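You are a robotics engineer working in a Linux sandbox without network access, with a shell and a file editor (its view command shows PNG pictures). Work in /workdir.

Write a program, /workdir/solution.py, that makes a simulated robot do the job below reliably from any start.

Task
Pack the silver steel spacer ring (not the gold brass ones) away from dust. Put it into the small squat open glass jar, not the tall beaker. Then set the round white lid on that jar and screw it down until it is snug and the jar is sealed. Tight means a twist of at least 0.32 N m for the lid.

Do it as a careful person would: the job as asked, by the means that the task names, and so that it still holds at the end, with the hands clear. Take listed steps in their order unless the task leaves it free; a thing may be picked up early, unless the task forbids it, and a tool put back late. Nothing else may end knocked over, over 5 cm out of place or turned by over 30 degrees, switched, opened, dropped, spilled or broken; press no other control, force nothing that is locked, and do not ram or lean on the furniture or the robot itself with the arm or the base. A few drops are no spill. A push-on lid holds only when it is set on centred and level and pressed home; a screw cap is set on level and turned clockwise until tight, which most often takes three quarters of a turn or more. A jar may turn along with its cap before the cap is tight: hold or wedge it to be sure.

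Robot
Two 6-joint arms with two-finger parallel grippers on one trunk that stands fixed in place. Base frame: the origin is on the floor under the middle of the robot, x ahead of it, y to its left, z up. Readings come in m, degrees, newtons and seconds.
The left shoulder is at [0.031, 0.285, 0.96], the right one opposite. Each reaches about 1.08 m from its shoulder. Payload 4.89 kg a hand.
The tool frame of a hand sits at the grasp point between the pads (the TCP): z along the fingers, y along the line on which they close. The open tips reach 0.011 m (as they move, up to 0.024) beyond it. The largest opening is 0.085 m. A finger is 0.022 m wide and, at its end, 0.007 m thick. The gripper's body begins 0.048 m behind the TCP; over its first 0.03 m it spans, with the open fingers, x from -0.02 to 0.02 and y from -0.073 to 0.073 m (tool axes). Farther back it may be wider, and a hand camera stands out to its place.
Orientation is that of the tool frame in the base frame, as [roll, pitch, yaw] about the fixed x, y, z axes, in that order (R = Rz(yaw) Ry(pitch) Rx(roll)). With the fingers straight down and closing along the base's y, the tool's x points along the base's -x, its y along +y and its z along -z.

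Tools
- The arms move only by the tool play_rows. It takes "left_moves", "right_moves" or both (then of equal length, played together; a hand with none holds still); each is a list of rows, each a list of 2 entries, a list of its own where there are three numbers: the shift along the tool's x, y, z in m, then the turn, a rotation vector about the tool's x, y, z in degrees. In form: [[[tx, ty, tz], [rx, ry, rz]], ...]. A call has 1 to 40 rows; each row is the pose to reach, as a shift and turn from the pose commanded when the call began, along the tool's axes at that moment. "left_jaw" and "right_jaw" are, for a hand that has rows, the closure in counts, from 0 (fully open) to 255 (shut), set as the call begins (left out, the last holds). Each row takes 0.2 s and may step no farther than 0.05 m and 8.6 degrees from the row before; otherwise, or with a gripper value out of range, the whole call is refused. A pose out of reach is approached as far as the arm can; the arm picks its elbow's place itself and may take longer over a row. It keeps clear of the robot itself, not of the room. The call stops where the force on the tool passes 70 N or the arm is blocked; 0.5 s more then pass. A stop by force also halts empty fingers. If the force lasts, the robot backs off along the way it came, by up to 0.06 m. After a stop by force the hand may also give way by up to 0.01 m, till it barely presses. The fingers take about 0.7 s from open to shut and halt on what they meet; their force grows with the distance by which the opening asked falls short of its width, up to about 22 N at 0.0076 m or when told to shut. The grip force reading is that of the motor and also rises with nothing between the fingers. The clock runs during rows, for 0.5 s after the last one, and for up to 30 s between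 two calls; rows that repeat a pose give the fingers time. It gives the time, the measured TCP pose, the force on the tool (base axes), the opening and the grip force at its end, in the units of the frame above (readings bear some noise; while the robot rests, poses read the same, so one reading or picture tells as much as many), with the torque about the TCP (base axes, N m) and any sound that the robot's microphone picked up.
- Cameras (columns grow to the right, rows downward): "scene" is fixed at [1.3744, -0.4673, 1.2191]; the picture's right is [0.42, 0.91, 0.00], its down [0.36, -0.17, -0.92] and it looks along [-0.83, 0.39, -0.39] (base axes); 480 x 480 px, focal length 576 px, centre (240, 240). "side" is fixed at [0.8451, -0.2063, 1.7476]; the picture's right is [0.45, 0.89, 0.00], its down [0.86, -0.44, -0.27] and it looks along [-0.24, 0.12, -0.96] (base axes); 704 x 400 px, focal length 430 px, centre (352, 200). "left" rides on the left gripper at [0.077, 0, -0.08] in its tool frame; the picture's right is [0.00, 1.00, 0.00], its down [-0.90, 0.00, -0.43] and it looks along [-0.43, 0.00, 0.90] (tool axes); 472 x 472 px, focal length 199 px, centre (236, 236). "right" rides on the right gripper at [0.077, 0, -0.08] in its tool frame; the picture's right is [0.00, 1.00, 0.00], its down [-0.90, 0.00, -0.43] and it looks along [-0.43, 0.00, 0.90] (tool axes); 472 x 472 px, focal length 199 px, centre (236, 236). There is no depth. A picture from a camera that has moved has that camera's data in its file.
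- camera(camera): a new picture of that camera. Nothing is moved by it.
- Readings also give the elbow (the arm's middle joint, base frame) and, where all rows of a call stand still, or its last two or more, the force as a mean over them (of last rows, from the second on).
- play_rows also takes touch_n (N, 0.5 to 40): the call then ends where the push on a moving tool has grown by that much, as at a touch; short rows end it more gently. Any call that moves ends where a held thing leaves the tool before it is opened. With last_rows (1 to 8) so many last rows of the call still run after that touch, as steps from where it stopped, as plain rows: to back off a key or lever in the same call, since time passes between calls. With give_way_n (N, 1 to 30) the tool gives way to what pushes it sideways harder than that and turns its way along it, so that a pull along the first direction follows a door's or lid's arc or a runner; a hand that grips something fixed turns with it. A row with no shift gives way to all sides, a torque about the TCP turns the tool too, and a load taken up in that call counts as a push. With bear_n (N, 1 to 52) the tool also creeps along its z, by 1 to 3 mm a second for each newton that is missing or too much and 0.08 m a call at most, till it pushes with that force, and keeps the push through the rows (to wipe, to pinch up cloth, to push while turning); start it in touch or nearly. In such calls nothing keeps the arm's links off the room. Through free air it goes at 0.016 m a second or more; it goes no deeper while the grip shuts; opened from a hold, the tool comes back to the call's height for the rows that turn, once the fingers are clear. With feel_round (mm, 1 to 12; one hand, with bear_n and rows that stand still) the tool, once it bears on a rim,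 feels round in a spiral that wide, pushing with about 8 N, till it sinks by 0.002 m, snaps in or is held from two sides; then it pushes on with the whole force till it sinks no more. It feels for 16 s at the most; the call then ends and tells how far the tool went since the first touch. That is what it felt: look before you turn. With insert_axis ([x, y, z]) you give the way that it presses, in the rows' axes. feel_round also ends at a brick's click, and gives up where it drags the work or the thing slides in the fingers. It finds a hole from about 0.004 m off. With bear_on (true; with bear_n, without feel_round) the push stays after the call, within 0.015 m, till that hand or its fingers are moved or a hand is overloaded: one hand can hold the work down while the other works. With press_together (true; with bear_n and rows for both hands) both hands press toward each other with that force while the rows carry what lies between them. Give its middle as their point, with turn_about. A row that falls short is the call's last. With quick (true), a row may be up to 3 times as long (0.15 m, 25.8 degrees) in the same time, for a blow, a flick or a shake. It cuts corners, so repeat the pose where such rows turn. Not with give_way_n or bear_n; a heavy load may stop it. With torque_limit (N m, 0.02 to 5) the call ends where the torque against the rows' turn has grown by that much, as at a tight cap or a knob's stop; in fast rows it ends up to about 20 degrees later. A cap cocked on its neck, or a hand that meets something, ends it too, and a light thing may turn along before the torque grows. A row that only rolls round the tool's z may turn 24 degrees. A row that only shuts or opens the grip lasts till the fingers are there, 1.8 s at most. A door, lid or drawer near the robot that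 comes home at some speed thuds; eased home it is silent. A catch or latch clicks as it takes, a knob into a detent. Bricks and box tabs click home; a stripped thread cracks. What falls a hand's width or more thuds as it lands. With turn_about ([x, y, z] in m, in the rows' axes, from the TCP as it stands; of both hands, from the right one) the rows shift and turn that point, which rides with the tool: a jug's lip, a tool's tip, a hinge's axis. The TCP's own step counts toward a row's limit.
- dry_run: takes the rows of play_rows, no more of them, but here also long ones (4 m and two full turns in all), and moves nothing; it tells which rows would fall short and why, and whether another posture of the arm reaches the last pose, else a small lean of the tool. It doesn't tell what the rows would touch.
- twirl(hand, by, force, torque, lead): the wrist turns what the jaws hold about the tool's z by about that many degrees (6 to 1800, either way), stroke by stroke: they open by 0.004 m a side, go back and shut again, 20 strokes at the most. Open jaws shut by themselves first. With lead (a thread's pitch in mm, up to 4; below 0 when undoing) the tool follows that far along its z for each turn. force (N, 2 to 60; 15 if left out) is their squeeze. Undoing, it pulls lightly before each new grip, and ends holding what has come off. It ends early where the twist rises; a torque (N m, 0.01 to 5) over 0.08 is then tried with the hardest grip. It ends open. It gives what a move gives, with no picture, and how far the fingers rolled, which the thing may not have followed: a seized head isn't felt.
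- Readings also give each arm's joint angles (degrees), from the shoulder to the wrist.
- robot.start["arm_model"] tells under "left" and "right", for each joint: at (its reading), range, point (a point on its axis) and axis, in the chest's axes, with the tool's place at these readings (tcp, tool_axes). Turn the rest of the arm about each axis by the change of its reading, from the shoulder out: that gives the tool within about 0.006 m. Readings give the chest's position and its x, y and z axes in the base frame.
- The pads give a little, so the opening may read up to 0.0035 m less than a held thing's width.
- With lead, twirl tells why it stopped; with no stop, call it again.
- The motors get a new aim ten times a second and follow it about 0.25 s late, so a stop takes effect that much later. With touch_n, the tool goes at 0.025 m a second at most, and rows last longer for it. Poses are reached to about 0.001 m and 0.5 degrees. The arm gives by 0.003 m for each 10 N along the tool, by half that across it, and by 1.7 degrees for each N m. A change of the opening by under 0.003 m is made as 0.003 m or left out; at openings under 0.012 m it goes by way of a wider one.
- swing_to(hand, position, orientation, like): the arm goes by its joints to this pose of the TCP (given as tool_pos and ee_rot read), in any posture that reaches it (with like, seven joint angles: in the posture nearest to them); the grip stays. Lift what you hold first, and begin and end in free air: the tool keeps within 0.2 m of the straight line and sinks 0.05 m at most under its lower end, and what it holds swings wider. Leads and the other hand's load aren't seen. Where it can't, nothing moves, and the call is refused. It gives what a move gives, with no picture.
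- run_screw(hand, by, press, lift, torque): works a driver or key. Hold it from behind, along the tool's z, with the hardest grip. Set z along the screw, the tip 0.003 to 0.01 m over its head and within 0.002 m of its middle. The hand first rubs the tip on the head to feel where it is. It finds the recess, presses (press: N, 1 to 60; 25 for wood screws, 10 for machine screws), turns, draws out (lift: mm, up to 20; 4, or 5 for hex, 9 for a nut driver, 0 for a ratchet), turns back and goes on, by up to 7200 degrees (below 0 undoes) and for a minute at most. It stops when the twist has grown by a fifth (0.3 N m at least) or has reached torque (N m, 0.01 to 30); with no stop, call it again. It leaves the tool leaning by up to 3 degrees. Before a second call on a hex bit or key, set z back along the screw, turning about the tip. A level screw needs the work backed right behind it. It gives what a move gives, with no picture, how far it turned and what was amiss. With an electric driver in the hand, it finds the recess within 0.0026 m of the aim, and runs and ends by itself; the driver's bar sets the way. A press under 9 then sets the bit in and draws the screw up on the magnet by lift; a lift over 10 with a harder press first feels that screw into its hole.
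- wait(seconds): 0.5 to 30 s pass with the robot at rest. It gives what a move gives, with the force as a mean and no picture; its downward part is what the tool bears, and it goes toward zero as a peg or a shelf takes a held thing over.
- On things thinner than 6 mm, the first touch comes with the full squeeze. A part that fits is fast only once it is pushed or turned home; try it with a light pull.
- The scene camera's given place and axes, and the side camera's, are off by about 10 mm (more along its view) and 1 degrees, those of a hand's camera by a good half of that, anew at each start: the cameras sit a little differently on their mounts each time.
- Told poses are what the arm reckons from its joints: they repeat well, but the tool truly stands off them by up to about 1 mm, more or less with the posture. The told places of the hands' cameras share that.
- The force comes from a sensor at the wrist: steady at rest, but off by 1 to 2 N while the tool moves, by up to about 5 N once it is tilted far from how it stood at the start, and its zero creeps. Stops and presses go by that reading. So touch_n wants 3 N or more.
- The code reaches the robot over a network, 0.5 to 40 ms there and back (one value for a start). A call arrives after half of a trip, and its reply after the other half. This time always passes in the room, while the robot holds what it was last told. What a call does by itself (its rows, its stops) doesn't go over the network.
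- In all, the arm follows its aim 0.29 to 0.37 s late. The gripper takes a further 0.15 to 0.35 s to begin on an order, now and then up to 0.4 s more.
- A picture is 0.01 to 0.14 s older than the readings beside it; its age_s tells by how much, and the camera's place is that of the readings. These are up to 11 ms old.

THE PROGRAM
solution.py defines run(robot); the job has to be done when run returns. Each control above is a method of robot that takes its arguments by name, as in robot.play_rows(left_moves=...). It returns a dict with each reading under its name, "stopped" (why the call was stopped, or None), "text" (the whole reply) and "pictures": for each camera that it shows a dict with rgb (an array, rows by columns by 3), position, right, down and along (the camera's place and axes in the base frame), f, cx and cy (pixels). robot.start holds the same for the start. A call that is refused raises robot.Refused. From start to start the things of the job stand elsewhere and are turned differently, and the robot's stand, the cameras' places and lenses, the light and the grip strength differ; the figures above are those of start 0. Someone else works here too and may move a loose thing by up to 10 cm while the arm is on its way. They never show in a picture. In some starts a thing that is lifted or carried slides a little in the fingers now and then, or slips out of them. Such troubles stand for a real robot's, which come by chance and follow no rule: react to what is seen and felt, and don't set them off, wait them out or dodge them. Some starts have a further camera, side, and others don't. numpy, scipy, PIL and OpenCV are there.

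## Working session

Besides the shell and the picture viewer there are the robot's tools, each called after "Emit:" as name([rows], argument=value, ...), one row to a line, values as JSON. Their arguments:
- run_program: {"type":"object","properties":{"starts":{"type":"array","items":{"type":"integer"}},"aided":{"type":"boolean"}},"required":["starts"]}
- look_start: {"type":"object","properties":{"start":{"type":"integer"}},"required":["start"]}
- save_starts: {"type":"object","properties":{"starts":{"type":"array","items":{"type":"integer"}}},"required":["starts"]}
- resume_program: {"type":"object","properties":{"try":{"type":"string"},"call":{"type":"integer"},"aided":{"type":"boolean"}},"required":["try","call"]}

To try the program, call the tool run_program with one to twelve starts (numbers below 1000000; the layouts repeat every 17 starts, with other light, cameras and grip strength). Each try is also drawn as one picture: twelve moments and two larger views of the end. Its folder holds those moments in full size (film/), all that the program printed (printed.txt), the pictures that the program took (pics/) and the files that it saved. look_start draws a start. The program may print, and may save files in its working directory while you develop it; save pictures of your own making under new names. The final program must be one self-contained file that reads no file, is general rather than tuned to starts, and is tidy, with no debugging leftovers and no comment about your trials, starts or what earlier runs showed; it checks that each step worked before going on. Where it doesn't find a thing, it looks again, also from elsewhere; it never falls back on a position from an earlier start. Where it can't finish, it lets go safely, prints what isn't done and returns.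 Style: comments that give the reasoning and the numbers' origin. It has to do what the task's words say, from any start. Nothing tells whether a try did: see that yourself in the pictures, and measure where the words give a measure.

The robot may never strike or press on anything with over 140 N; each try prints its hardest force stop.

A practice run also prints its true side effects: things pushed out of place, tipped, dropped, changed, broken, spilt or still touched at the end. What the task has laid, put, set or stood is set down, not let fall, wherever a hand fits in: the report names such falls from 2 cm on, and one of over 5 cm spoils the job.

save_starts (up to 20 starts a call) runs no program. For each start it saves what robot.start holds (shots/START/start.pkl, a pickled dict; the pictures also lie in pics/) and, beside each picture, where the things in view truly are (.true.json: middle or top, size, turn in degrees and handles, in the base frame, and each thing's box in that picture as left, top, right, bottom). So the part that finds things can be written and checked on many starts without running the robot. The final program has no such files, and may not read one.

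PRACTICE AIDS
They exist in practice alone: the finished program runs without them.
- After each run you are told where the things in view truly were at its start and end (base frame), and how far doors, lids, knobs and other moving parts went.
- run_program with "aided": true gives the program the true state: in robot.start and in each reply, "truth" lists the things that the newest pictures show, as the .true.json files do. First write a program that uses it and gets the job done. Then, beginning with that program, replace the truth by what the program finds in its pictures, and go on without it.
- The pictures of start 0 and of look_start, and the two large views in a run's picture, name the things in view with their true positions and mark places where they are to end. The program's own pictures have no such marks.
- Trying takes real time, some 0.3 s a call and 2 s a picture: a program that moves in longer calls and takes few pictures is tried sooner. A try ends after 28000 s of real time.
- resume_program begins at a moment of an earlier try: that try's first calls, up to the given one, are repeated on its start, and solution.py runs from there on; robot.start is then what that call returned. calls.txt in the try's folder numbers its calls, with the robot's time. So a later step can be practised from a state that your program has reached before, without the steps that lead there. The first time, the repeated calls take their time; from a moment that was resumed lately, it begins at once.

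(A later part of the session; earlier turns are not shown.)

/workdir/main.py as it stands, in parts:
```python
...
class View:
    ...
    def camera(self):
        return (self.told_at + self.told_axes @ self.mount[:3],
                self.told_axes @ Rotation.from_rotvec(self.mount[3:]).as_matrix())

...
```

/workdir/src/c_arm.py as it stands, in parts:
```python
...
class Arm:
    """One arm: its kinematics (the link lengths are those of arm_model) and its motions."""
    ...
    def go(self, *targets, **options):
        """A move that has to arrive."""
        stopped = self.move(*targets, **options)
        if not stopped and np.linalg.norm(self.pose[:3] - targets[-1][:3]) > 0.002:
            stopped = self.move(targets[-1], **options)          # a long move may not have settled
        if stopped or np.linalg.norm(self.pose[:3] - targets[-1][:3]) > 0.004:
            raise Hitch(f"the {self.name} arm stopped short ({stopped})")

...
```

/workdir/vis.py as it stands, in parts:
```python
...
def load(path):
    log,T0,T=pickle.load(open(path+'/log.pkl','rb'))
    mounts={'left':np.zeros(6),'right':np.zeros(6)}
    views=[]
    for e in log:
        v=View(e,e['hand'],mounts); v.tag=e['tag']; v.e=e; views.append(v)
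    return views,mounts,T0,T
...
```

```bash
cd /workdir && cat src/z_dev.py probe3.py build.sh f.sh ed.py dv.py t15.py t17.py; ls runs | tail -30; nproc
```

```text
# ---- development hooks
import pickle as _pk, time as _tm, traceback as _tb
np.set_printoptions(precision=4,suppress=True,linewidth=200)
_L=open('dev.txt','w'); _S={'t':0,'T':{},'views':[],'tag':'','t0':_tm.time()}
def _p(*a): print('%6.1f'%_S['t'],*a,file=_L,flush=True)
_N={'steel spacer':'steel spacer','lid':'lid','jar':'crystal jar','jar with its lid':'lid','upturned lid':'lid','spacer on its edge':'steel spacer'}
def _truth(r):
    for t in r.get('truth') or []:
        if t['name'] in('steel spacer','crystal jar') or (t['name']=='lid' and t['size'][0]>0.04):
            _S['T'][t['name']]=t
def _ts(): return ' '.join('%s %s y%d t%d'%(k[-3:],np.array(t['centre']),t['yaw'],t['tilt']) for k,t in _S['T'].items())
class _Rob:
    def __init__(s,r): s.r=r; s.start=r.start; s.Refused=r.Refused; _truth(r.start)
    def __getattr__(s,n):
        def f(**k):
            r=getattr(s.r,n)(**k); _truth(r); _S['n']=_S.get('n',0)+1
            if 'time' in r: _S['t']=r['time']
            if n=='camera':
                _S['views'].append(dict(r['pictures'][k['camera']],hand=k['camera'],tag=_S['tag'],T={a:dict(b) for a,b in _S['T'].items()},t=_S['t']))
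            else:
                h=k.get('hand') or ('left' if 'left_moves' in k else 'right')
                ex=[l[:200] for l in r['text'].split('\n') if l and not l.startswith(('left','right','chest','time'))]
                if _S['tag']!='views_from' or ex: _p('   ',n[:4],h[0],len(k.get(h+'_moves',[])),{a:b for a,b in k.items() if a in('touch_n','torque_limit',h+'_jaw')},np.array(r[h+'_tool_pos']),r[h+'_ee_rot'],'F',r[h+'_ft_force'],'Tz',r[h+'_ft_torque'][2],'w',r[h+'_width'],r[h+'_grip_force'],ex or '')
            return r
        return f
def _hook(cls,name,show=None):
    old=getattr(cls,name)
    def new(s,*a,**k):
        tag=_S['tag']; _S['tag']=name; t=_tm.process_time()
        if not show: _p('>',name,*[getattr(x,'name',np.round(x,4) if isinstance(x,np.ndarray) else x) for x in a if not isinstance(x,list)])
        try: r=old(s,*a,**k)
        except Exception as e: _p('!',name,repr(e)); raise
        finally: _S['tag']=tag
        if show: _p('=',name,show(s,a,r),'cpu %.1f'%(_tm.process_time()-t))
        return r
    setattr(cls,name,new)
for _n in('scan','views_from','travel','fold','grasp','turn_over','lid_lies_seated','release','set_down','relay','pack','cover','seal','let_go','carry','forget'): _hook(Job,_n)
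_hook(Job,'sight',lambda s,a,r:(a[2].name,r,_ts()))
_hook(Job,'plan_carry',lambda s,a,r:r and (r[0].name,r[1],round(s.gap(r[0],r[1],2*a[0].radius+s.PLAY,without=a[0]),4)))
_hook(Job,'bring_jar_between_hands',lambda s,a,r:(r[0].name,r[1:]))
_hook(Job,'screw',lambda s,a,r:r)
_hook(Job,'seat',lambda s,a,r:r)
_hook(Arm,'feel_down',lambda s,a,r:r)
_hook(Bench,'calibrate',lambda s,a,r:(r,round(s.z,4),np.round(np.r_[s.mounts['left'],s.mounts['right']]*1000,1)))
_hook(Bench,'felt_at',lambda s,a,r:(a,round(s.z,4)))
_hook(Bench,'guess_level',lambda s,a,r:s.z)
_sg=sightings
def sightings(thing,views,z,centre,reach,cell):
    r=_sg(thing,views,z,centre,reach,cell); T=_S['T'].get(_N[thing.name])
    _p('  see',thing.name,len(views),reach,[('%.2f'%a,'%.3f %.3f'%tuple(p) if T is None or np.linalg.norm(p-T['centre'][:2])>0.012 else 'ERR %.1f %.1f'%tuple((p-T['centre'][:2])*1000)) for a,p in r])
    return r
_sn=Job.snap
def _snap(s,arm):
    v=_sn(s,arm); _S['views'][-1].update(opening=arm.opening,load=arm.load and (arm.load[0].name,arm.load[1]),pose=arm.pose.copy(),z=s.bench.z)
    if arm.load:
        T=_S['T'].get(_N[arm.load[0].name])
        if T: _p('  INHAND',arm.load[0].name,np.round(1000*(axes(arm.pose).T@(np.array(T['centre'])-arm.foot()-UP*arm.load[0].height/2)),1),'tilt',T['tilt'])
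    return v
Job.snap=_snap
_ji=Job.__init__
def _init(s,r): _ji(s,r); _S['job']=s
Job.__init__=_init
class _Pk(_pk.Pickler):
    def persistent_id(s,o):
        if isinstance(o,Thing): return ('T',o.name)
        if isinstance(o,_Rob): return ('R',)
        if isinstance(o,type) and o.__name__ in('Job','Arm','Bench','View','Grid','Load'): return ('C',o.__name__)
class _Up(_pk.Unpickler):
    def persistent_load(s,k): return _S['rob'] if k[0]=='R' else globals()[k[1]] if k[0]=='C' else [t for t in(SPACER,LID,JAR,CAPPED,ON_EDGE,UPTURNED) if t.name==k[1]][0]
def _gs(v): return {**{k:x for k,x in v.__dict__.items() if k not in('grey','texture')},'rgb':cv2.imencode('.png',v.rgb)[1],'mask':cv2.imencode('.png',v.mask)[1]}
def _ss(v,d):
    v.__dict__.update(d); v.rgb=cv2.imdecode(v.rgb,1); v.mask=cv2.imdecode(v.mask,0); v.grey=np.log(v.rgb.astype(np.float32).mean(2)+12); v.texture=band(v.grey,0.7,2.5)
View.__getstate__=_gs; View.__setstate__=_ss
_in=Job.insist
def _insist(s,step):
    _S['k']=_S.get('k',0)+1
    if _S['k']>1 and not _S.get('res'):
        s.bench.tree=None; _Pk(open('state%d_call%d.pkl'%(_S['k'],_S['n']),'wb')).dump(s)
    return _in(s,step)
Job.insist=_insist
_run=run
def _resume(path,steps):
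    def f(rob):
        _S['rob']=rob; _S['res']=1; job=_S['job']=_Up(open(path,'rb')).load()
        try:
            for n in steps: job.insist(getattr(job,n))
        except (Hitch,Stuck,rob.Refused) as t: print('Stopped',t)
        job.withdraw()
    return f
def run(robot):
    try: _run(_Rob(robot))
    except Exception: _tb.print_exc(); _p(_tb.format_exc())
    b=_S['job'].bench; _p('END',_ts(),'real',_tm.time()-_S['t0'],'cpu',_tm.process_time())
    for v in _S['views']: v['rgb']=cv2.imencode('.png',v['rgb'])[1]
    _pk.dump((_S['views'],b.mounts,b.z,b.heights.astype(np.float16),b.bare),open('log.pkl','wb'))

def _probe(rob):
    global sightings
    job=Job(rob); b=job.bench; job.survey(); job.find(SPACER); job.find(JAR); job.find(LID)
    job.was_bare=(b.heights==0)&(b.inland>0); job.wanted=[SPACER,ON_EDGE,LID,UPTURNED,JAR]
    def stand():
        job.find(SPACER)
        spot=next(s for s in job.free_spots(b.places[SPACER]) if min(a.span(s) for a in job.arms)<0.8 and b.clearance(np.array([[*s,b.z+0.01,0]]),SPACER)>0.079)
        if np.linalg.norm(spot-b.places[SPACER])>0.03: job.carry(SPACER,spot)
        spot=b.places[SPACER]; arm=min(job.arms,key=lambda a:a.span(spot))
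        for angle in sorted(range(-150,151,15),key=lambda a:abs(abs(a)-90)):
            first=job.pinch(SPACER,spot,arm.bearing(spot)+angle,45); first=shifted(first,0.004*direction(first[3])*-1); m=np.r_[spot,b.z+0.0055]
            up=[shifted(pitched(first,-a,m),0.018*UP) for a in np.linspace(0,90,16)]
            if all(job.gap(arm,p,OPEN,without=SPACER)>0.004 for p in [above(first,0.08),*up[::3]]): break
        job.grasp(arm,SPACER,first); arm.go(*up,step=0.01); arm.feel_down(shifted(up[-1],-0.009*UP),0.005); job.release(arm,0.07)
    def invert():
        global sightings
        job.locate(LID)
        if UPTURNED in b.places: return
        keep=sightings; sightings=lambda t,*a: keep(LID if t is UPTURNED else t,*a)
        b.places[UPTURNED]=b.places.pop(LID)
        try: job.turn_over()
        finally: sightings=keep
    for st in (stand,job.pack,invert,job.cover):
        try: job.insist(st)
        except Stuck as e: print('STUCK',e)
        if st==job.pack:
            arm=min(job.arms,key=lambda a:a.span(b.places[JAR])); job.wanted=[LID,UPTURNED,JAR]
    job.withdraw()
_run=_probe
#!/bin/bash
cd /workdir
cat src/a_head.py src/b_vision.py src/c_arm.py src/d_job.py > main.py
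if [ "$1" = clean ]; then cp main.py solution.py; else cat main.py src/z_dev.py $1 > solution.py; fi
python3 -m py_compile solution.py && wc -l main.py
#!/bin/bash
grep -v -e calibrate -e views_from -e '> travel' -e '> let_go' -e '> forget' -e ' 9 0.42' -e ' 7 0.55' runs/$1/dev.txt | awk -v a=$2 -v b=${3:-9999} '$1>=a && $1<=b' | grep -v -e "${X:- play }" | sed -e 's/np.float64//g;s/array//g;s/  */ /g' -e "s/[(',)]//g" -e 's/; the commanded.*//;s/stopped in row/row/;s/ cpu .*//;s/the force on the tool changed.*/TOUCH/' | cut -c1-${W:-150}
A,B,C,D,Z='src/a_head.py','src/b_vision.py','src/c_arm.py','src/d_job.py','src/z_dev.py'
def sub(f,a,b):
    s=open(f).read(); assert s.count(a)==1,(s.count(a),f,a); open(f,'w').write(s.replace(a,b))
def rep(f,start,end,new):
    "replace from the start marker up to (not including) the end marker"
    s=open(f).read(); assert s.count(start)==1,(s.count(start),start); i=s.index(start); j=len(s) if end is None else s.index(end,i+1)
    open(f,'w').write(s[:i]+new+s[j:])
import pickle,time,sys,glob
from mont import mont
exec(''.join(open(f).read() for f in('src/a_head.py','src/b_vision.py','src/c_arm.py','src/d_job.py')))
np.set_printoptions(precision=4,suppress=True,linewidth=220)
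def loadrun(d):
    V,mounts,z,H,bare=pickle.load(open(d+'/log.pkl','rb'))
    class R: start=pickle.load(open('/workdir/shots/0/start.pkl','rb'))
    j=Job(R); b=j.bench; b.z=z; b.heights=H.astype(np.float32); b.bare=bare; b.outline()
    for h in mounts: b.mounts[h][:]=mounts[h]
    views=[]
    for e in V:
        e['rgb']=cv2.imdecode(e['rgb'],1); v=View(e,b.mounts[e['hand']],e['opening'],bool(e['load'])); v.e=e; views.append(v)
    return j,views
def showmap(b,c,r,scale=4):
    h=b.heights; im=cv2.applyColorMap(np.clip(h/0.22*255,0,255).astype(np.uint8),cv2.COLORMAP_TURBO); im[h<=0]=0; im[(h<=0)&(b.inland>0)]=60; im[(h<=0)&b.bare]=90
    i,j=b.grid.index(np.array(c)); k=int(r/0.004); im[i,j]=255
    im=np.pad(im,((k,k),(k,k),(0,0)))
    return cv2.resize(im[i:i+2*k+1,j:j+2*k+1][::-1,::-1],None,fx=scale,fy=scale,interpolation=0)
from dv import *
def scans(d):
    j,V=loadrun(d); R=[]; cur=[]
    for v in V[20:]:
        if v.e['tag']=='views_from':
            cur.append(v)
            if len(cur)==9: R.append(cur); cur=[]
    return j,R
def dark(views,grid,z):
    _,_,light,count=edge_maps(views,grid,z+0.0125)
    half=int(0.03/grid.cell); r=grid.cell*np.hypot(*np.mgrid[-half:half+1,-half:half+1])
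    core,ring=r<0.007,(r>0.018)&(r<0.028)
    return cv2.filter2D(light,-1,(ring/ring.sum()-core/core.sum()).astype(np.float32))*(count>=3)
def hollow(views,place,z):
    g=Grid(place,0.025,0.001); r=g.distance(place); off=g.place(np.indices(r.shape).transpose(1,2,0))-place; out=[]
    for v in views:
        if v.covers(g,z+0.013)[r<0.022].all():
            away=place-v.camera()[0][:2]; cos=off@away/np.linalg.norm(away)/np.maximum(r,1e-4)
            plan=v.flat(v.grey,g,z+0.013); rim=(r>0.015)&(r<0.019)
            out.append(plan[rim&(cos<-0.7)].mean()-plan[rim&(cos>0.7)].mean())
    return np.array(out)
if __name__=='__main__':
  for d in sorted(glob.glob('runs/018_start*')):
    j,R=scans(d); z=j.bench.z; o=[]
    for g in R[:12]:
        T=g[-1].e['T']; c=np.mean([v.e['pose'][:3]+axes(v.e['pose'])[:,2]*0.235 for v in g],0)[:2]
        for n,t in T.items():
            p=np.array(t['centre'][:2])
            if np.linalg.norm(p-c)>0.1: continue
            if n=='lid':
                if t['centre'][2]<0.77: o.append('L%d:%.2f'%(t['tilt']>90,np.mean(hollow(g,p,z))))
                continue
            G=Grid(p,0.05,0.001); s=dark(g,G,z)*(G.distance(p)<0.016); k=np.unravel_index(s.argmax(),s.shape)
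            inj=n!='crystal jar' or np.linalg.norm(np.array(T.get('steel spacer',{'centre':[0,0]})['centre'][:2])-p)<0.03
            o.append('%s%s:%.2f'%(n[0].upper(),('e%s'%np.round(1000*(G.place(k)-p)) if 45<t['tilt']<135 else '' if n!='crystal jar' else '+' if inj else '-'),s.max()))
    print(d[14:],' '.join(o))
from t15 import *
for d in sorted(glob.glob('runs/018_start*'))+sys.argv[1:]:
    j,R=scans(d); z=j.bench.z; o=[]
    for g in R[:12]:
        T=g[-1].e['T']; c=np.mean([v.e['pose'][:3]+axes(v.e['pose'])[:,2]*0.235 for v in g],0)[:2]
        def S(th,p,g=g,r=0.012):
            s=sightings(th,g,z,p,r,0.00075); return '%.2f(%.0f)'%(s[0][0],1000*np.linalg.norm(s[0][1]-p)) if s else '-'
        for n,t in T.items():
            p=np.array(t['centre'][:2])
            if np.linalg.norm(p-c)>0.1: continue
            if n=='lid':
                if t['centre'][2]<0.77: o.append('L%d:%s/%s'%(t['tilt']>90,S(LID,p),S(UPTURNED,p))+(''.join(S(UPTURNED,p,[v]) for v in g[::2]) if t['tilt']>90 else ''))
            elif n=='crystal jar': o.append('J:%s/%s'%(S(ON_EDGE,p,r=0.03),S(UPTURNED,p)))
            elif t['tilt']>45 and t['tilt']<135: o.append('E:'+S(ON_EDGE,p)+''.join(S(ON_EDGE,p,[v]) for v in g[::2]))
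    print(d[14:],' '.join(o))
010_start28
011_start0
011_start1
011_start5
011_start8
012_start1
013_start1
014_start1
015_start0
015_start1
015_start5
015_start8
016_start8
017_start8
018_start1
018_start10
018_start11
018_start13
018_start2
018_start3
018_start4
018_start5
018_start6
018_start7
018_start8
018_start9
019_start0
019_start2
019_start4
019_start7
2
```

```bash
cd /workdir && for s in 0 2 4 7; do echo == $s; cat runs/019_start$s/printed.txt | cut -c1-200 | head -40; tail -1 runs/019_start$s/dev.txt | cut -c1-250; ls runs/019_start$s; done
```

```text
== 0
Once more: the jaws missed the steel spacer
STUCK the steel spacer was not found
Once more: the upturned lid has been moved
Once more: the upturned lid has been moved
Once more: the upturned lid has been moved
1320.5 END cer [ 0.794 -0.5    0.773] y174 t90 jar [0.73  0.131 0.786] y-114 t0 lid [0.73  0.131 0.813] y-1 t0 real 3083.891010761261 cpu 339.491883948
calls.txt
dev.txt
film
film.png
log.pkl
pics
printed.txt
solution.py
state2_call184.pkl
state3_call455.pkl
state4_call491.pkl
== 2
Once more: the jaws missed the steel spacer
Once more: the jaws missed the spacer on its edge
Once more: the jaws missed the spacer on its edge
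Once more: the fingers did not come down beside the spacer on its edge
STUCK the steel spacer was not found
Once more: the upturned lid has been moved
1495.1 END cer [ 0.757 -0.1    0.773] y-155 t90 jar [0.8   0.032 0.786] y120 t0 lid [0.8   0.032 0.813] y-111 t0 real 2705.507616043091 cpu 426.435441369
calls.txt
dev.txt
film
film.png
log.pkl
pics
printed.txt
solution.py
state2_call209.pkl
state3_call608.pkl
state4_call667.pkl
== 4
Once more: the fingers did not come down beside the spacer on its edge
Once more: the jaws missed the spacer on its edge
Once more: the jaws missed the spacer on its edge
Once more: the jaws missed the spacer on its edge
Once more: the jaws missed the spacer on its edge
Once more: the jaws missed the spacer on its edge
Once more: the jaws missed the spacer on its edge
Once more: the jaws missed the spacer on its edge
STUCK eight attempts failed
Once more: the upturned lid has been moved
Once more: the left hand cannot bring the lid there
1509.8 END cer [ 0.799 -0.181  0.773] y-162 t90 jar [ 0.849 -0.034  0.786] y92 t0 lid [ 0.849 -0.034  0.813] y-80 t0 real 3641.745309829712 cpu 387.111925226
calls.txt
dev.txt
film
film.png
log.pkl
pics
printed.txt
solution.py
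state2_call139.pkl
state3_call548.pkl
state4_call587.pkl
== 7
Once more: the jaws missed the steel spacer
Once more: the right arm stopped short (stopped in row 12 (right hand): the held thing left the tool; the commanded pose is now the measured one)
STUCK the steel spacer was not found
Once more: the upturned lid has been moved
Once more: the upturned lid has been moved
Once more: the upturned lid has been moved
Once more: the upturned lid has been moved
Once more: the upturned lid has been moved
Once more: the upturned lid has been moved
Once more: the upturned lid has been moved
Once more: the upturned lid has been moved
STUCK eight attempts failed
1458.7 END cer [ 0.799 -0.221  0.773] y-165 t90 jar [0.815 0.098 0.786] y19 t0 lid [ 0.9   -0.142  0.766] y129 t180 real 3452.0828227996826 cpu 406.25750372
calls.txt
dev.txt
film
film.png
log.pkl
pics
printed.txt
solution.py
state2_call230.pkl
state3_call518.pkl
state4_call554.pkl
```

```bash
cd /workdir && grep -n -e '> turn_over' -e '> cover' -e '> pack' -e '! ' runs/019_start7/dev.txt | cut -c1-140 | head -50; echo; grep -n -e '> turn_over' -e '> cover' -e '> pack' -e '! ' runs/019_start4/dev.txt | cut -c1-140 | head -60
```

```text
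96: 247.7 ! grasp Hitch('the jaws missed the steel spacer')
218: 433.7 > pack
387: 958.3 ! pack Stuck('the steel spacer was not found')
389: 958.3 > turn_over
446:1057.2 > cover
457:1082.5 > turn_over
466:1103.6 ! grasp Hitch('the upturned lid has been moved')
467:1103.6 ! turn_over Hitch('the upturned lid has been moved')
468:1103.6 ! cover Hitch('the upturned lid has been moved')
471:1105.7 > cover
482:1130.7 > turn_over
491:1152.1 ! grasp Hitch('the upturned lid has been moved')
492:1152.1 ! turn_over Hitch('the upturned lid has been moved')
493:1152.1 ! cover Hitch('the upturned lid has been moved')
496:1154.1 > cover
507:1179.2 > turn_over
516:1200.9 ! grasp Hitch('the upturned lid has been moved')
517:1200.9 ! turn_over Hitch('the upturned lid has been moved')
518:1200.9 ! cover Hitch('the upturned lid has been moved')
521:1202.9 > cover
532:1228.0 > turn_over
541:1250.6 ! grasp Hitch('the upturned lid has been moved')
542:1250.6 ! turn_over Hitch('the upturned lid has been moved')
543:1250.6 ! cover Hitch('the upturned lid has been moved')
546:1252.7 > cover
557:1277.5 > turn_over
566:1299.1 ! grasp Hitch('the upturned lid has been moved')
567:1299.1 ! turn_over Hitch('the upturned lid has been moved')
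568:1299.1 ! cover Hitch('the upturned lid has been moved')
571:1301.1 > cover
582:1326.2 > turn_over
591:1348.2 ! grasp Hitch('the upturned lid has been moved')
592:1348.2 ! turn_over Hitch('the upturned lid has been moved')
593:1348.2 ! cover Hitch('the upturned lid has been moved')
596:1350.2 > cover
607:1375.1 > turn_over
616:1398.0 ! grasp Hitch('the upturned lid has been moved')
617:1398.0 ! turn_over Hitch('the upturned lid has been moved')
618:1398.0 ! cover Hitch('the upturned lid has been moved')
621:1400.0 > cover
632:1424.9 > turn_over
641:1448.2 ! grasp Hitch('the upturned lid has been moved')
642:1448.2 ! turn_over Hitch('the upturned lid has been moved')
643:1448.2 ! cover Hitch('the upturned lid has been moved')

107: 273.8 > pack
182: 477.6 ! grasp Hitch('the fingers did not come down beside the spacer on its edge')
183: 477.6 ! pack Hitch('the fingers did not come down beside the spacer on its edge')
186: 480.0 > pack
214: 537.9 ! grasp Hitch('the jaws missed the spacer on its edge')
215: 537.9 ! pack Hitch('the jaws missed the spacer on its edge')
219: 541.5 > pack
271: 672.1 ! grasp Hitch('the jaws missed the spacer on its edge')
272: 672.1 ! pack Hitch('the jaws missed the spacer on its edge')
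276: 675.8 > pack
328: 803.1 ! grasp Hitch('the jaws missed the spacer on its edge')
329: 803.1 ! pack Hitch('the jaws missed the spacer on its edge')
333: 806.8 > pack
361: 861.7 ! grasp Hitch('the jaws missed the spacer on its edge')
362: 861.7 ! pack Hitch('the jaws missed the spacer on its edge')
366: 865.4 > pack
395: 924.8 ! grasp Hitch('the jaws missed the spacer on its edge')
396: 924.8 ! pack Hitch('the jaws missed the spacer on its edge')
400: 928.5 > pack
429: 987.4 ! grasp Hitch('the jaws missed the spacer on its edge')
430: 987.4 ! pack Hitch('the jaws missed the spacer on its edge')
434: 991.1 > pack
463:1051.6 ! grasp Hitch('the jaws missed the spacer on its edge')
464:1051.6 ! pack Hitch('the jaws missed the spacer on its edge')
468:1057.0 > turn_over
526:1151.3 > cover
537:1175.3 > turn_over
546:1196.5 ! grasp Hitch('the upturned lid has been moved')
547:1196.5 ! turn_over Hitch('the upturned lid has been moved')
548:1196.5 ! cover Hitch('the upturned lid has been moved')
551:1198.6 > cover
562:1221.9 > turn_over
656:1394.3 ! cover Hitch('the left hand cannot bring the lid there')
668:1417.6 > cover
```

```bash
cd /workdir && W=200 ./f.sh 019_start4 1151 1510 | grep -v INHAND | head -90
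```

```text
1151.3 > cover
1151.3 > scan [0.7988 0.1197]
1175.3 see upturned lid 9 0.01 [0.33 ERR -1.0 0.2]
1175.3 > turn_over
1175.3 > grasp left upturned lid [ 0.7957 0.1146 0.7868 67.8909 0. -35. ]
1196.5 see upturned lid 1 0.008 []
1196.5 = sight upturned lid None cer [ 0.799 -0.181 0.773] y-162 t90 jar [ 0.849 -0.034 0.786] y92 t0 lid [0.799 0.12 0.767] y23 t179
1196.5 ! grasp Hitchthe upturned lid has been moved
1196.5 ! turn_over Hitchthe upturned lid has been moved
1196.5 ! cover Hitchthe upturned lid has been moved
1198.6 > cover
1198.6 > scan [0.798 0.1202]
1221.9 see upturned lid 9 0.01 [0.32 ERR -1.1 0.2]
1221.9 > turn_over
1221.9 > grasp left upturned lid [ 0.7956 0.1147 0.7868 67.8905 0. -35. ]
1242.9 = sight upturned lid [ 0.7956 0.1147 0.7868 67.8905 0.  -35. ] cer [ 0.799 -0.181 0.773] y-162 t90 jar [ 0.849 -0.034 0.786] y92 t0 lid [0.799 0.12 0.767] y23 t179
1251.3 = feel_down 0.00033309129537273385
1262.9 = feel_down 0.00032366157977270493
1278.9 = feel_down 0.000659772738281772
1282.4 > scan [0.7979 0.1202]
1306.7 see lid 9 0.01 [0.72 ERR -0.7 -0.0]
1306.7 = plan_carry left [ 0.7973 0.121  0.7845 -13.0738 0.  0. ] 0.015
1306.7 > grasp left lid [ 0.7973 0.121 0.7845 -13.0738 0. 0. ]
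1324.7 see lid 1 0.008 [0.59 ERR 0.6 -0.0]
1326.4 = sight lid [ 0.7986 0.121  0.7845 -13.0738 0.  0. ] cer [ 0.799 -0.181 0.773] y-162 t90 jar [ 0.849 -0.034 0.786] y92 t0 lid [0.798 0.121 0.766] y-60 t0
1332.5 = feel_down 0.00036361158709796726
1340.5 see jar 1 0.008 [0.19 0.815 0.031]
1340.5 = sight jar None cer [ 0.799 -0.181 0.773] y-162 t90 jar [ 0.849 -0.034 0.786] y92 t0 lid [0.856 0.01 0.847] y-65 t0
1340.5 > scan [0.8096 0.0251]
1363.2 > scan [ 0.848 -0.0332]
1394.3 see jar 9 0.01 [0.66 ERR -0.5 0.5]
1394.3 ! cover Hitchthe left hand cannot bring the lid there
1394.3 > set_down left [0.82 0.06]
1414.3 = feel_down 0.00037615860530459955
1414.3 > release left 0.07
1417.6 > cover
1417.6 > scan [0.82 0.06]
1442.6 see lid 9 0.01 [0.73 ERR -0.5 -0.3]
1442.6 = plan_carry right [ 0.8185 0.0607 0.7845 33.3595 0.  0. ] 0.0155
1442.6 > grasp right lid [ 0.8185 0.0607 0.7845 33.3595 0. 0. ]
1469.2 see lid 1 0.008 [0.43 ERR 0.7 -0.8]
1470.5 = sight lid [ 0.8197 0.0602 0.7845 33.3595 0.  0. ] cer [ 0.799 -0.181 0.773] y-162 t90 jar [ 0.849 -0.034 0.786] y92 t0 lid [0.819 0.061 0.766] y-63 t0
1479.1 = feel_down -2.013225269559271e-05
1487.0 see jar 1 0.008 [0.71 ERR -0.1 0.1]
1488.3 = sight jar [ 0.849  -0.0339 0.8311 17.1135 0.  0.1 ] cer [ 0.799 -0.181 0.773] y-162 t90 jar [ 0.849 -0.034 0.786] y92 t0 lid [ 0.849 -0.033 0.953] y-80 t0
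1499.0 = feel_down -2.033429012748833e-05
1499.0 = seat True
1499.0 > release right 0.06
1509.8 END cer [ 0.799 -0.181 0.773] y-162 t90 jar [ 0.849 -0.034 0.786] y92 t0 lid [ 0.849 -0.034 0.813] y-80 t0 real 3641.745309829712
```

```bash
cd /workdir && W=200 ./f.sh 019_start7 1057 1155 | head -40
```

```text
1057.2 > cover
1057.2 > scan [ 0.8995 -0.1403]
1082.5 see upturned lid 9 0.01 [0.30 ERR -1.0 0.7]
1082.5 > turn_over
1082.5 > grasp right upturned lid [ 0.9009 -0.1469 0.7874 108.3863 0. -35. ]
1103.6 see upturned lid 1 0.008 [0.11 ERR 0.3 -0.2]
1103.6 = sight upturned lid None cer [ 0.799 -0.221 0.773] y-165 t90 jar [0.815 0.098 0.786] y19 t0 lid [ 0.9 -0.142 0.766] y129 t180
1103.6 ! grasp Hitchthe upturned lid has been moved
1103.6 ! turn_over Hitchthe upturned lid has been moved
1103.6 ! cover Hitchthe upturned lid has been moved
1105.7 > cover
1105.7 > scan [ 0.899 -0.1413]
1130.7 see upturned lid 9 0.01 [0.31 ERR -0.5 0.3]
1130.7 > turn_over
1130.7 > grasp right upturned lid [ 0.9014 -0.1474 0.7874 108.3465 0. -35. ]
1152.1 see upturned lid 1 0.008 [0.12 ERR -0.3 -0.4]
1152.1 = sight upturned lid None cer [ 0.799 -0.221 0.773] y-165 t90 jar [0.815 0.098 0.786] y19 t0 lid [ 0.9 -0.142 0.766] y129 t180
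1152.1 ! grasp Hitchthe upturned lid has been moved
1152.1 ! turn_over Hitchthe upturned lid has been moved
1152.1 ! cover Hitchthe upturned lid has been moved
1154.1 > cover
1154.1 > scan [ 0.8995 -0.1417]
```

```bash
cd /workdir && cat > t18.py <<'E'
from dv import *
d=sys.argv[1]; V=pickle.load(open(d+'/log.pkl','rb'))[0]
last={}
for e in V:
    for n,t in e['T'].items():
        c=np.array(t['centre'])
        if n not in last or np.linalg.norm(c-last[n])>0.004:
            print('%.0f'%e['t'],n,c,t['yaw'],t['tilt'],e['hand'],e['tag'],e['pose'][:3]); last[n]=c
E
python3 t18.py runs/019_start4 | head -30
```

```text
3 steel spacer [ 0.78  -0.084  0.765] -83.0 0 left views_from [0.6106 0.3771 1.1006]
3 crystal jar [0.81  0.025 0.786] 100.0 0 left views_from [0.6106 0.3771 1.1006]
92 lid [ 0.95  -0.02   0.766] -90.0 0 right views_from [ 0.7821 -0.0847  0.9869]
218 crystal jar [ 0.849 -0.034  0.786] 92.0 0 right sight [ 0.7922 -0.0354  0.8202]
249 steel spacer [ 0.8   -0.18   0.765] -150.0 0 right sight [ 0.8124 -0.2178  0.8221]
281 steel spacer [ 0.799 -0.181  0.773] -162.0 90 right views_from [ 0.7997 -0.18    0.9894]
1110 lid [0.8   0.12  0.766] -68.0 0 left sight [0.8215 0.1708 0.8221]
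1340 lid [0.856 0.01  0.847] -65.0 0 left sight [0.8567 0.0089 0.8651]
1347 lid [0.811 0.025 0.972] 66.0 1 left views_from [0.81   0.0253 0.9899]
1376 lid [ 0.817 -0.014  0.971] 143.0 10 left views_from [ 0.8129 -0.0133  0.9896]
1426 lid [0.819 0.061 0.766] -63.0 0 left views_from [0.8203 0.0602 0.989 ]
1487 lid [ 0.847 -0.034  0.953] -80.0 0 right sight [ 0.8472 -0.0337  0.9711]
```

```bash
cd /workdir && X=zzz W=200 ./f.sh 019_start4 140 260 | head -60; grep -i -n "crystal" -r runs/019_start4/*.txt | head; ls runs | head -3
```

```text
 152.6 see jar 9 0.01 [0.70 ERR -0.4 0.1]
 152.6 > scan [ 0.9497 -0.0191]
 165.8 play r 1 {right_jaw: 0} [ 0.4802 -0.4203 1.0896] [-179.7 -0.2 -179.9] F [-0.3 -0.1 -0.5] Tz -0.01 w 0.0851 0.1 
 172.5 play l 30 {} [0.4817 0.4207 1.0897] [180.0 -0.1 179.7] F [-0.5 -0.6 -0.5] Tz -0.04 w 0.0851 0.0 
 173.8 play l 3 {} [0.4801 0.4205 1.0882] [180.0 -0.2 -179.8] F [-0.3 -0.5 0.1] Tz -0.02 w 0.0851 0.2 
 180.6 play r 31 {} [ 0.8722 -0.0522 0.9894] [166.8 -15.3 66.2] F [0.7 -1.4 0.5] Tz 0.07 w 0.0851 0.1 
 181.9 play r 3 {} [ 0.8737 -0.0538 0.9885] [166.8 -15.3 66.2] F [0.3 -0.7 0.3] Tz 0.05 w 0.0851 0.1 
 201.3 see lid 9 0.01 [0.65 ERR 0.4 -0.5]
 201.3 > carry steel spacer [ 0.8 -0.18]
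 201.3 = plan_carry right [ 0.7797 -0.0848 0.7852 75.9702 0.  0. ] 0.0156
 201.3 > grasp right steel spacer [ 0.7797 -0.0848 0.7852 75.9702 0. 0. ]
 213.3 play r 1 {right_jaw: 147} [ 0.8738 -0.0531 0.988 ] [-167.2 -15.1 -17.2] F [0.8 -0.8 0.2] Tz 0.07 w 0.0363 0.0 
 218.5 play r 23 {} [ 0.7922 -0.0354 0.8202] [180.0 0.2 -104.1] F [-0.3 -0.2 0.6] Tz 0.02 w 0.0363 0.1 
 218.5 see steel spacer 1 0.008 [0.77 ERR -0.3 -0.0]
 220.2 play r 5 {} [ 0.7793 -0.0843 0.8203] [180.0 0.2 -104.1] F [-0.1 0.1 -0.5] Tz 0.01 w 0.0363 0.0 
 220.2 = sight steel spacer [ 0.7797 -0.084  0.7852 75.9702 0.  0. ] cer [ 0.78 -0.084 0.765] y-83 t0 jar [ 0.849 -0.034 0.786] y92 t0 lid [ 0.95 -0.02 0.766] y-90 t0
 222.3 play r 7 {touch_n: 5} [ 0.78 -0.0836 0.8 ] [180.0 0.2 -104.1] F [-0.3 -0.3 0.8] Tz 0.01 w 0.0363 0.0 
 223.9 play r 5 {touch_n: 5} [ 0.78 -0.0839 0.791 ] [179.7 -0.2 -104.1] F [0.1 -0.4 -0.4] Tz 0.02 w 0.0363 0.1 
 226.9 play r 22 {touch_n: 4} [ 0.7793 -0.0843 0.7825] [179.8 -0.2 -104.1] F [-0.2 -0.4 0.8] Tz 0.02 w 0.0363 0.0 ["row 12 right hand: TOUCH
 226.9 = feel_down 0.0008708280742334429
 228.1 play r 3 {} [ 0.7801 -0.0837 0.7858] [-179.6 0.0 -103.6] F [-0.1 0.1 -0.2] Tz 0.01 w 0.0363 0.0 
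 229.4 play r 1 {right_jaw: 255} [ 0.7801 -0.0837 0.7858] [-179.6 0.0 -103.6] F [-0.2 -0.3 -0.3] Tz 0.01 w 0.0248 39.1 
 229.4 = felt_at 0.759623076923077 0.7596
 231.2 play r 5 {} [ 0.7798 -0.0837 0.8058] [-179.6 0.0 -103.6] F [-0.1 -0.3 -1.4] Tz -0.01 w 0.0248 39.0 
 231.2 > set_down right [ 0.8 -0.18]
 234.5 play r 13 {} [ 0.8005 -0.1799 0.8061] [-179.9 -0.1 -171.1] F [-0.2 0.4 -1.0] Tz 0.01 w 0.0248 38.6 
 236.4 play r 6 {touch_n: 5} [ 0.8004 -0.1802 0.7913] [-179.9 -0.1 -171.1] F [0.0 0.3 -0.2] Tz 0.01 w 0.0248 38.5 
 238.5 play r 15 {touch_n: 4} [ 0.8005 -0.18 0.7854] [179.8 0.3 -171.1] F [0.0 -0.3 0.3] Tz 0.02 w 0.0248 39.1 ["row 8 right hand: TOUCH
 238.5 = feel_down -0.0003439738576529461
 238.5 > release right 0.07
 239.6 play r 1 {right_jaw: 147} [ 0.8005 -0.18 0.7854] [179.8 0.3 -171.1] F [-0.3 0.1 0.2] Tz 0.02 w 0.0363 0.1 
 241.6 play r 7 {} [ 0.8 -0.1799 0.8555] [179.8 0.3 -171.1] F [-0.3 -0.3 -0.9] Tz -0.01 w 0.0363 0.1 
 241.6 > grasp right steel spacer [ 0.7956 -0.1657 0.787 -72.0347 0. -45. ]
 242.6 play r 1 {right_jaw: 147} [ 0.8 -0.1799 0.8554] [179.8 0.3 -171.1] F [-0.5 -0.4 -0.9] Tz -0.01 w 0.0363 0.0 
 249.0 play r 29 {} [ 0.8124 -0.2178 0.8221] [-179.9 45.0 108.0] F [0.4 -0.4 1.1] Tz -0.01 w 0.0363 0.1 
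 249.0 see steel spacer 1 0.008 [0.69 ERR 0.2 -0.2]
 250.9 play r 6 {} [ 0.7891 -0.1471 0.8222] [-180.0 45.0 108.0] F [-0.3 -1.0 0.5] Tz 0.08 w 0.0363 0.1 
 250.9 = sight steel spacer [ 0.7956 -0.166  0.787  -72.0347 0.  -45. ] cer [ 0.8 -0.18 0.765] y-150 t0 jar [ 0.849 -0.034 0.786] y92 t0 lid [ 0.95 -0.02 0.766] y-90 t0
 253.2 play r 8 {touch_n: 5} [ 0.7954 -0.1657 0.8021] [-179.9 45.0 108.0] F [-0.2 0.0 1.0] Tz 0.03 w 0.0363 0.1 
 255.0 play r 6 {touch_n: 5} [ 0.7962 -0.1663 0.7885] [-180.0 45.0 108.0] F [-0.2 -0.7 1.0] Tz 0.06 w 0.0363 0.0 
 257.2 play r 13 {touch_n: 4} [ 0.7964 -0.1661 0.7835] [-179.9 45.0 108.0] F [0.1 0.0 1.7] Tz 0.0 w 0.0363 0.2 ["row 9 right hand: TOUCH
 257.2 = feel_down -2.473107642275707e-05
 258.5 play r 3 {} [ 0.7953 -0.1656 0.7865] [-180.0 45.0 108.0] F [-0.4 -0.7 0.3] Tz 0.07 w 0.0363 0.1 
 259.7 play r 1 {right_jaw: 255} [ 0.7953 -0.1656 0.7864] [-179.9 45.0 108.0] F [-0.1 -0.6 0.3] Tz 0.05 w 0.0244 39.1 
002_start0
003_start0
004_start0
```

```bash
cd /workdir && head -3 runs/019_start4/calls.txt | cut -c1-200; grep -n -E " (201|213|218|220)\.[0-9]" runs/019_start4/calls.txt | cut -c1-160 | head; cat > solution.py <<'E'
def run(robot):
    r = robot.camera(camera="scene")
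    print([(t['name'], t['centre']) for t in r.get('truth') or [] if 'jar' in t['name']])
E
```

```text
1 1.5 s play_rows
2 3.3 s play_rows
3 3.4 s camera
109:109 201.3 s play_rows
110:110 201.3 s camera
111:111 213.3 s play_rows
112:112 218.5 s play_rows
113:113 218.6 s camera
114:114 220.2 s play_rows
```

Emit:
resume_program(try="019_start4", call=113, aided=true)

```text
start 4: the program ran to its end; ended at 219 s after 1 calls; force stops 0; side effects: crystal jar was pushed out of place; picture: runs/020_start4/film.png
truly, at the start (base frame, m): steel spacer middle [0.78, -0.084, 0.765], turned -83.0 degrees; crystal jar middle [0.81, 0.025, 0.786], turned 100.0 degrees
truly, at the end (base frame, m): steel spacer middle [0.78, -0.084, 0.765], turned -83.0 degrees; crystal jar middle [0.849, -0.034, 0.786], turned 92.0 degrees; lid middle [0.95, -0.02, 0.766], turned -90.0 degrees; short optical post middle [1.06, -0.01, 0.791], turned -90.0 degrees; post rack middle [1.06, -0.03, 0.773], turned -90.0 degrees; long optical post middle [1.06, 0.03, 0.803], turned -90.0 degrees; upper mirror knob middle [1.067, -0.182, 0.862], turned to 0.0 degrees (shut 0.0, open 120.0); thumbscrew middle [1.058, 0.137, 0.775], turned -90.0 degrees; lower mirror knob middle [1.091, -0.158, 0.828], turned to 0.0 degrees (shut 0.0, open 120.0); thumbscrew middle [1.082, 0.114, 0.775], turned -90.0 degrees; screw tray middle [1.07, 0.15, 0.771], turned -90.0 degrees; thumbscrew middle [1.058, 0.183, 0.775], turned -90.0 degrees; thumbscrew middle [1.082, 0.16, 0.775], turned -90.0 degrees; freshly glued mirror middle [1.15, 0.0, 0.768], turned -80.0 degrees; freshly glued glass cube middle [1.14, 0.07, 0.775], turned -105.0 degrees; cured mirror middle [1.033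, -0.35, 0.768], turned -98.0 degrees
truly, parts that move: upper mirror knob turns from 0 (shut) to 120 (open) degrees: 0 at the start, 0 to 0 on the way, 0 at the end; lower mirror knob turns from 0 (shut) to 120 (open) degrees: 0 at the start, 0 to 0 on the way, 0 at the end
[('crystal jar', [0.849, -0.034, 0.786])]
```

View /workdir/runs/020_start4/film.png

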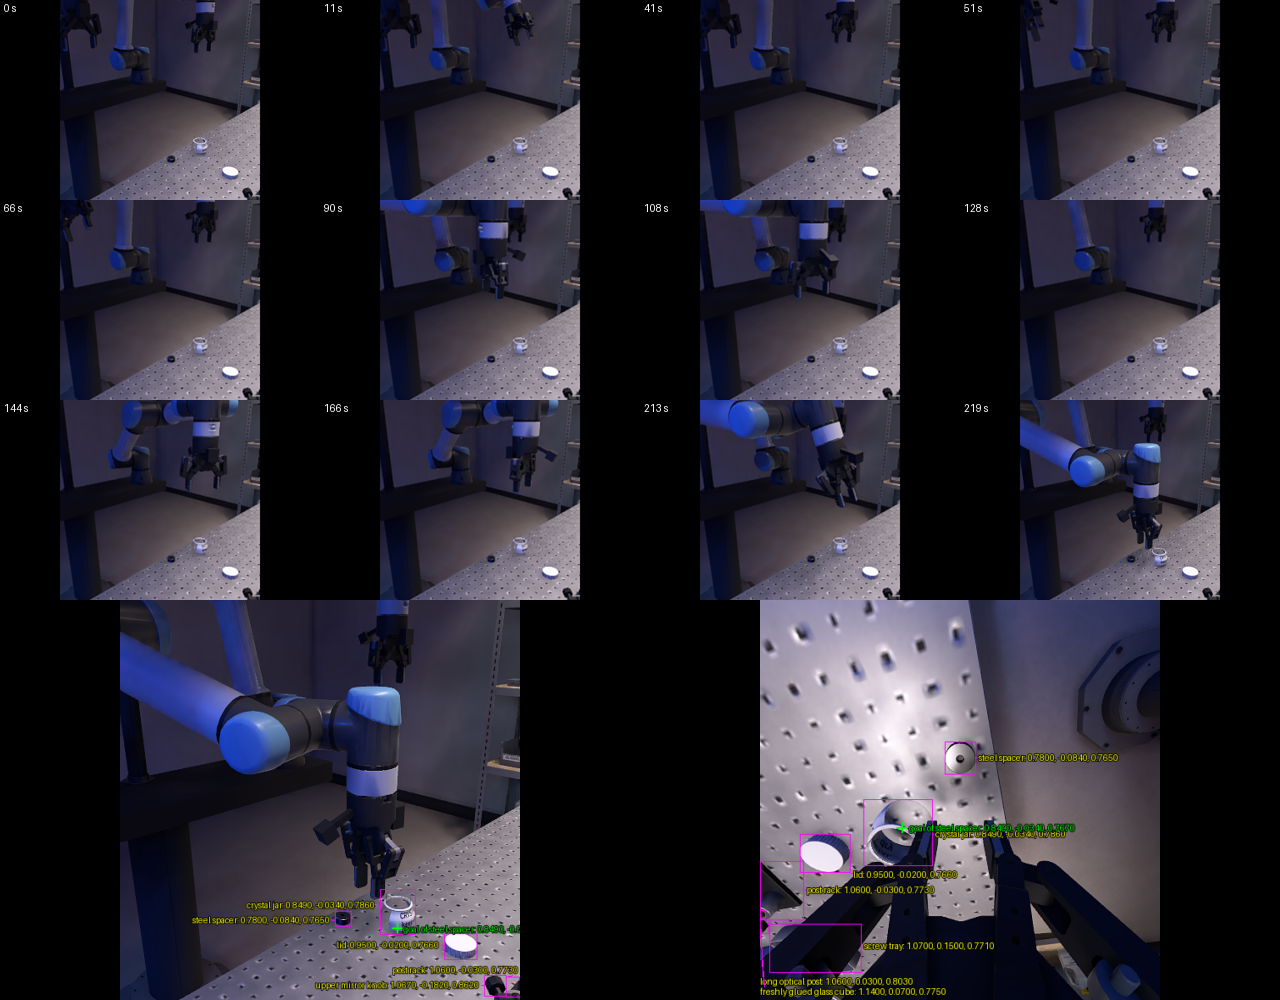

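```bash
cd /workdir && cat src/a_head.py src/b_vision.py src/c_arm.py > solution.py && cat >> solution.py <<'E'
import pickle
def run(robot):
    st=dict(pickle.load(open('/workdir/shots/4/start.pkl','rb'))); st.update(robot.start); robot.start=st
    a=Arm(robot,'right')
    for z in (0.99,0.96,0.93,0.90,0.88,0.86,0.84,0.82):
        a.go(np.r_[0.7922,-0.0354,z,75.97,0,0])
        r=robot.camera(camera="scene")
        print(z,a.force,[t['centre'] for t in r.get('truth') or [] if 'jar' in t['name']])
E
```

```text
(no output)
```

Emit:
resume_program(try="019_start4", call=111, aided=true)

```text
start 4: the program ran to its end; ended at 226 s after 16 calls; force stops 0; side effects: none; picture: runs/021_start4/film.png
truly, at the start (base frame, m): steel spacer middle [0.78, -0.084, 0.765], turned -83.0 degrees; crystal jar middle [0.81, 0.025, 0.786], turned 100.0 degrees
truly, at the end (base frame, m): steel spacer middle [0.78, -0.084, 0.765], turned -83.0 degrees; crystal jar middle [0.845, -0.038, 0.786], turned 100.0 degrees; lid middle [0.95, -0.02, 0.766], turned -90.0 degrees; short optical post middle [1.06, -0.01, 0.791], turned -90.0 degrees; post rack middle [1.06, -0.03, 0.773], turned -90.0 degrees; long optical post middle [1.06, 0.03, 0.803], turned -90.0 degrees; upper mirror knob middle [1.067, -0.182, 0.862], turned to 0.0 degrees (shut 0.0, open 120.0); thumbscrew middle [1.058, 0.137, 0.775], turned -90.0 degrees; lower mirror knob middle [1.091, -0.158, 0.828], turned to 0.0 degrees (shut 0.0, open 120.0); thumbscrew middle [1.082, 0.114, 0.775], turned -90.0 degrees; screw tray middle [1.07, 0.15, 0.771], turned -90.0 degrees; thumbscrew middle [1.058, 0.183, 0.775], turned -90.0 degrees; thumbscrew middle [1.082, 0.16,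 0.775], turned -90.0 degrees; freshly glued mirror middle [1.15, 0.0, 0.768], turned -80.0 degrees; freshly glued glass cube middle [1.14, 0.07, 0.775], turned -105.0 degrees; cured mirror middle [1.033, -0.35, 0.768], turned -98.0 degrees
truly, parts that move: upper mirror knob turns from 0 (shut) to 120 (open) degrees: 0 at the start, 0 to 0 on the way, 0 at the end; lower mirror knob turns from 0 (shut) to 120 (open) degrees: 0 at the start, 0 to 0 on the way, 0 at the end
0.99 [-0.1 -0.7 -0.3] [[0.81, 0.025, 0.786]]
0.96 [-0.2 -0.7 -0.5] [[0.81, 0.025, 0.786]]
0.93 [-0.2 -0.2  0.1] [[0.81, 0.025, 0.786]]
0.9 [-0.1  0.   0.1] [[0.81, 0.025, 0.786]]
0.88 [ 0.  -0.1  0.3] [[0.81, 0.025, 0.786]]
0.86 [ 0.2 -0.5  0.2] [[0.842, -0.037, 0.786]]
0.84 [-0.1  0.5  0.2] [[0.842, -0.037, 0.786]]
0.82 [ 0.1 -0.8  0.3] [[0.845, -0.038, 0.786]]
```

```bash
cd /workdir && cat src/a_head.py src/b_vision.py src/c_arm.py > solution.py && cat >> solution.py <<'E'
import pickle
def run(robot):
    st=dict(pickle.load(open('/workdir/shots/4/start.pkl','rb'))); st.update(robot.start); robot.start=st
    a=Arm(robot,'right')
    def look(tag):
        r=robot.camera(camera="scene")
        print(tag,r.get('time'),a.force,[(t['centre'],t['yaw']) for t in r.get('truth') or [] if 'jar' in t['name']])
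    for z in (0.99,0.93,0.88,0.875,0.87,0.865,0.86):
        a.go(np.r_[0.7922,-0.0354,z,75.97,0,0]); look(z)
    robot.wait(seconds=2); look('w')
    a.go(np.r_[0.78,-0.0354,0.86,75.97,0,0],np.r_[0.78,-0.0354,0.80,75.97,0,0]); look('d')
    a.go(np.r_[0.812,-0.0354,0.80,75.97,0,0],step=0.004); look('p')
    a.go(np.r_[0.80,-0.0354,0.80,75.97,0,0],np.r_[0.80,-0.0354,0.90,75.97,0,0]); look('u')
E
```

```text
(no output)
```

Emit:
resume_program(try="019_start4", call=111, aided=true)

```text
start 4: the program ran to its end; ended at 234 s after 22 calls; force stops 0; side effects: crystal jar was pushed out of place; picture: runs/022_start4/film.png
truly, at the start (base frame, m): steel spacer middle [0.78, -0.084, 0.765], turned -83.0 degrees; crystal jar middle [0.81, 0.025, 0.786], turned 100.0 degrees
truly, at the end (base frame, m): steel spacer middle [0.78, -0.084, 0.765], turned -83.0 degrees; crystal jar middle [0.868, -0.038, 0.786], turned 99.0 degrees; lid middle [0.95, -0.02, 0.766], turned -90.0 degrees; short optical post middle [1.06, -0.01, 0.791], turned -90.0 degrees; long optical post middle [1.06, 0.03, 0.803], turned -90.0 degrees; post rack middle [1.06, -0.03, 0.773], turned -90.0 degrees; upper mirror knob middle [1.067, -0.182, 0.862], turned to 0.0 degrees (shut 0.0, open 120.0); lower mirror knob middle [1.091, -0.158, 0.828], turned to 0.0 degrees (shut 0.0, open 120.0); thumbscrew middle [1.058, 0.137, 0.775], turned -90.0 degrees; thumbscrew middle [1.082, 0.114, 0.775], turned -90.0 degrees; screw tray middle [1.07, 0.15, 0.771], turned -90.0 degrees; thumbscrew middle [1.082, 0.16, 0.775], turned -90.0 degrees; freshly glued mirror middle [1.15, 0.0, 0.768], turned -80.0 degrees; freshly glued glass cube middle [1.14, 0.07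, 0.775], turned -105.0 degrees; cured mirror middle [1.033, -0.35, 0.768], turned -98.0 degrees; wiping sponge middle [1.16, 0.185, 0.776]
truly, parts that move: upper mirror knob turns from 0 (shut) to 120 (open) degrees: 0 at the start, 0 to 0 on the way, 0 at the end; lower mirror knob turns from 0 (shut) to 120 (open) degrees: 0 at the start, 0 to 0 on the way, 0 at the end
0.99 None [ 0.1  0.  -0.2] [([0.81, 0.025, 0.786], 100.0)]
0.93 None [-0.4 -0.2  0.1] [([0.81, 0.025, 0.786], 100.0)]
0.88 None [-0.4 -0.4  0.4] [([0.81, 0.025, 0.786], 100.0)]
0.875 None [-0.1  0.1  0.5] [([0.842, -0.037, 0.786], 99.0)]
0.87 None [-0.2 -0.5  0.3] [([0.842, -0.037, 0.786], 99.0)]
0.865 None [ 0.  -0.6 -0.4] [([0.842, -0.037, 0.786], 99.0)]
0.86 None [-0.2  0.1  0.3] [([0.842, -0.037, 0.786], 99.0)]
w None [-0.2  0.1  0.3] [([0.842, -0.037, 0.786], 99.0)]
d None [ 0.  -0.3 -0.2] [([0.842, -0.037, 0.786], 99.0)]
p None [-0.7 -0.3 -0.2] [([0.868, -0.038, 0.786], 99.0)]
u None [ 0.  -0.2 -0.7] [([0.868, -0.038, 0.786], 99.0)]
```

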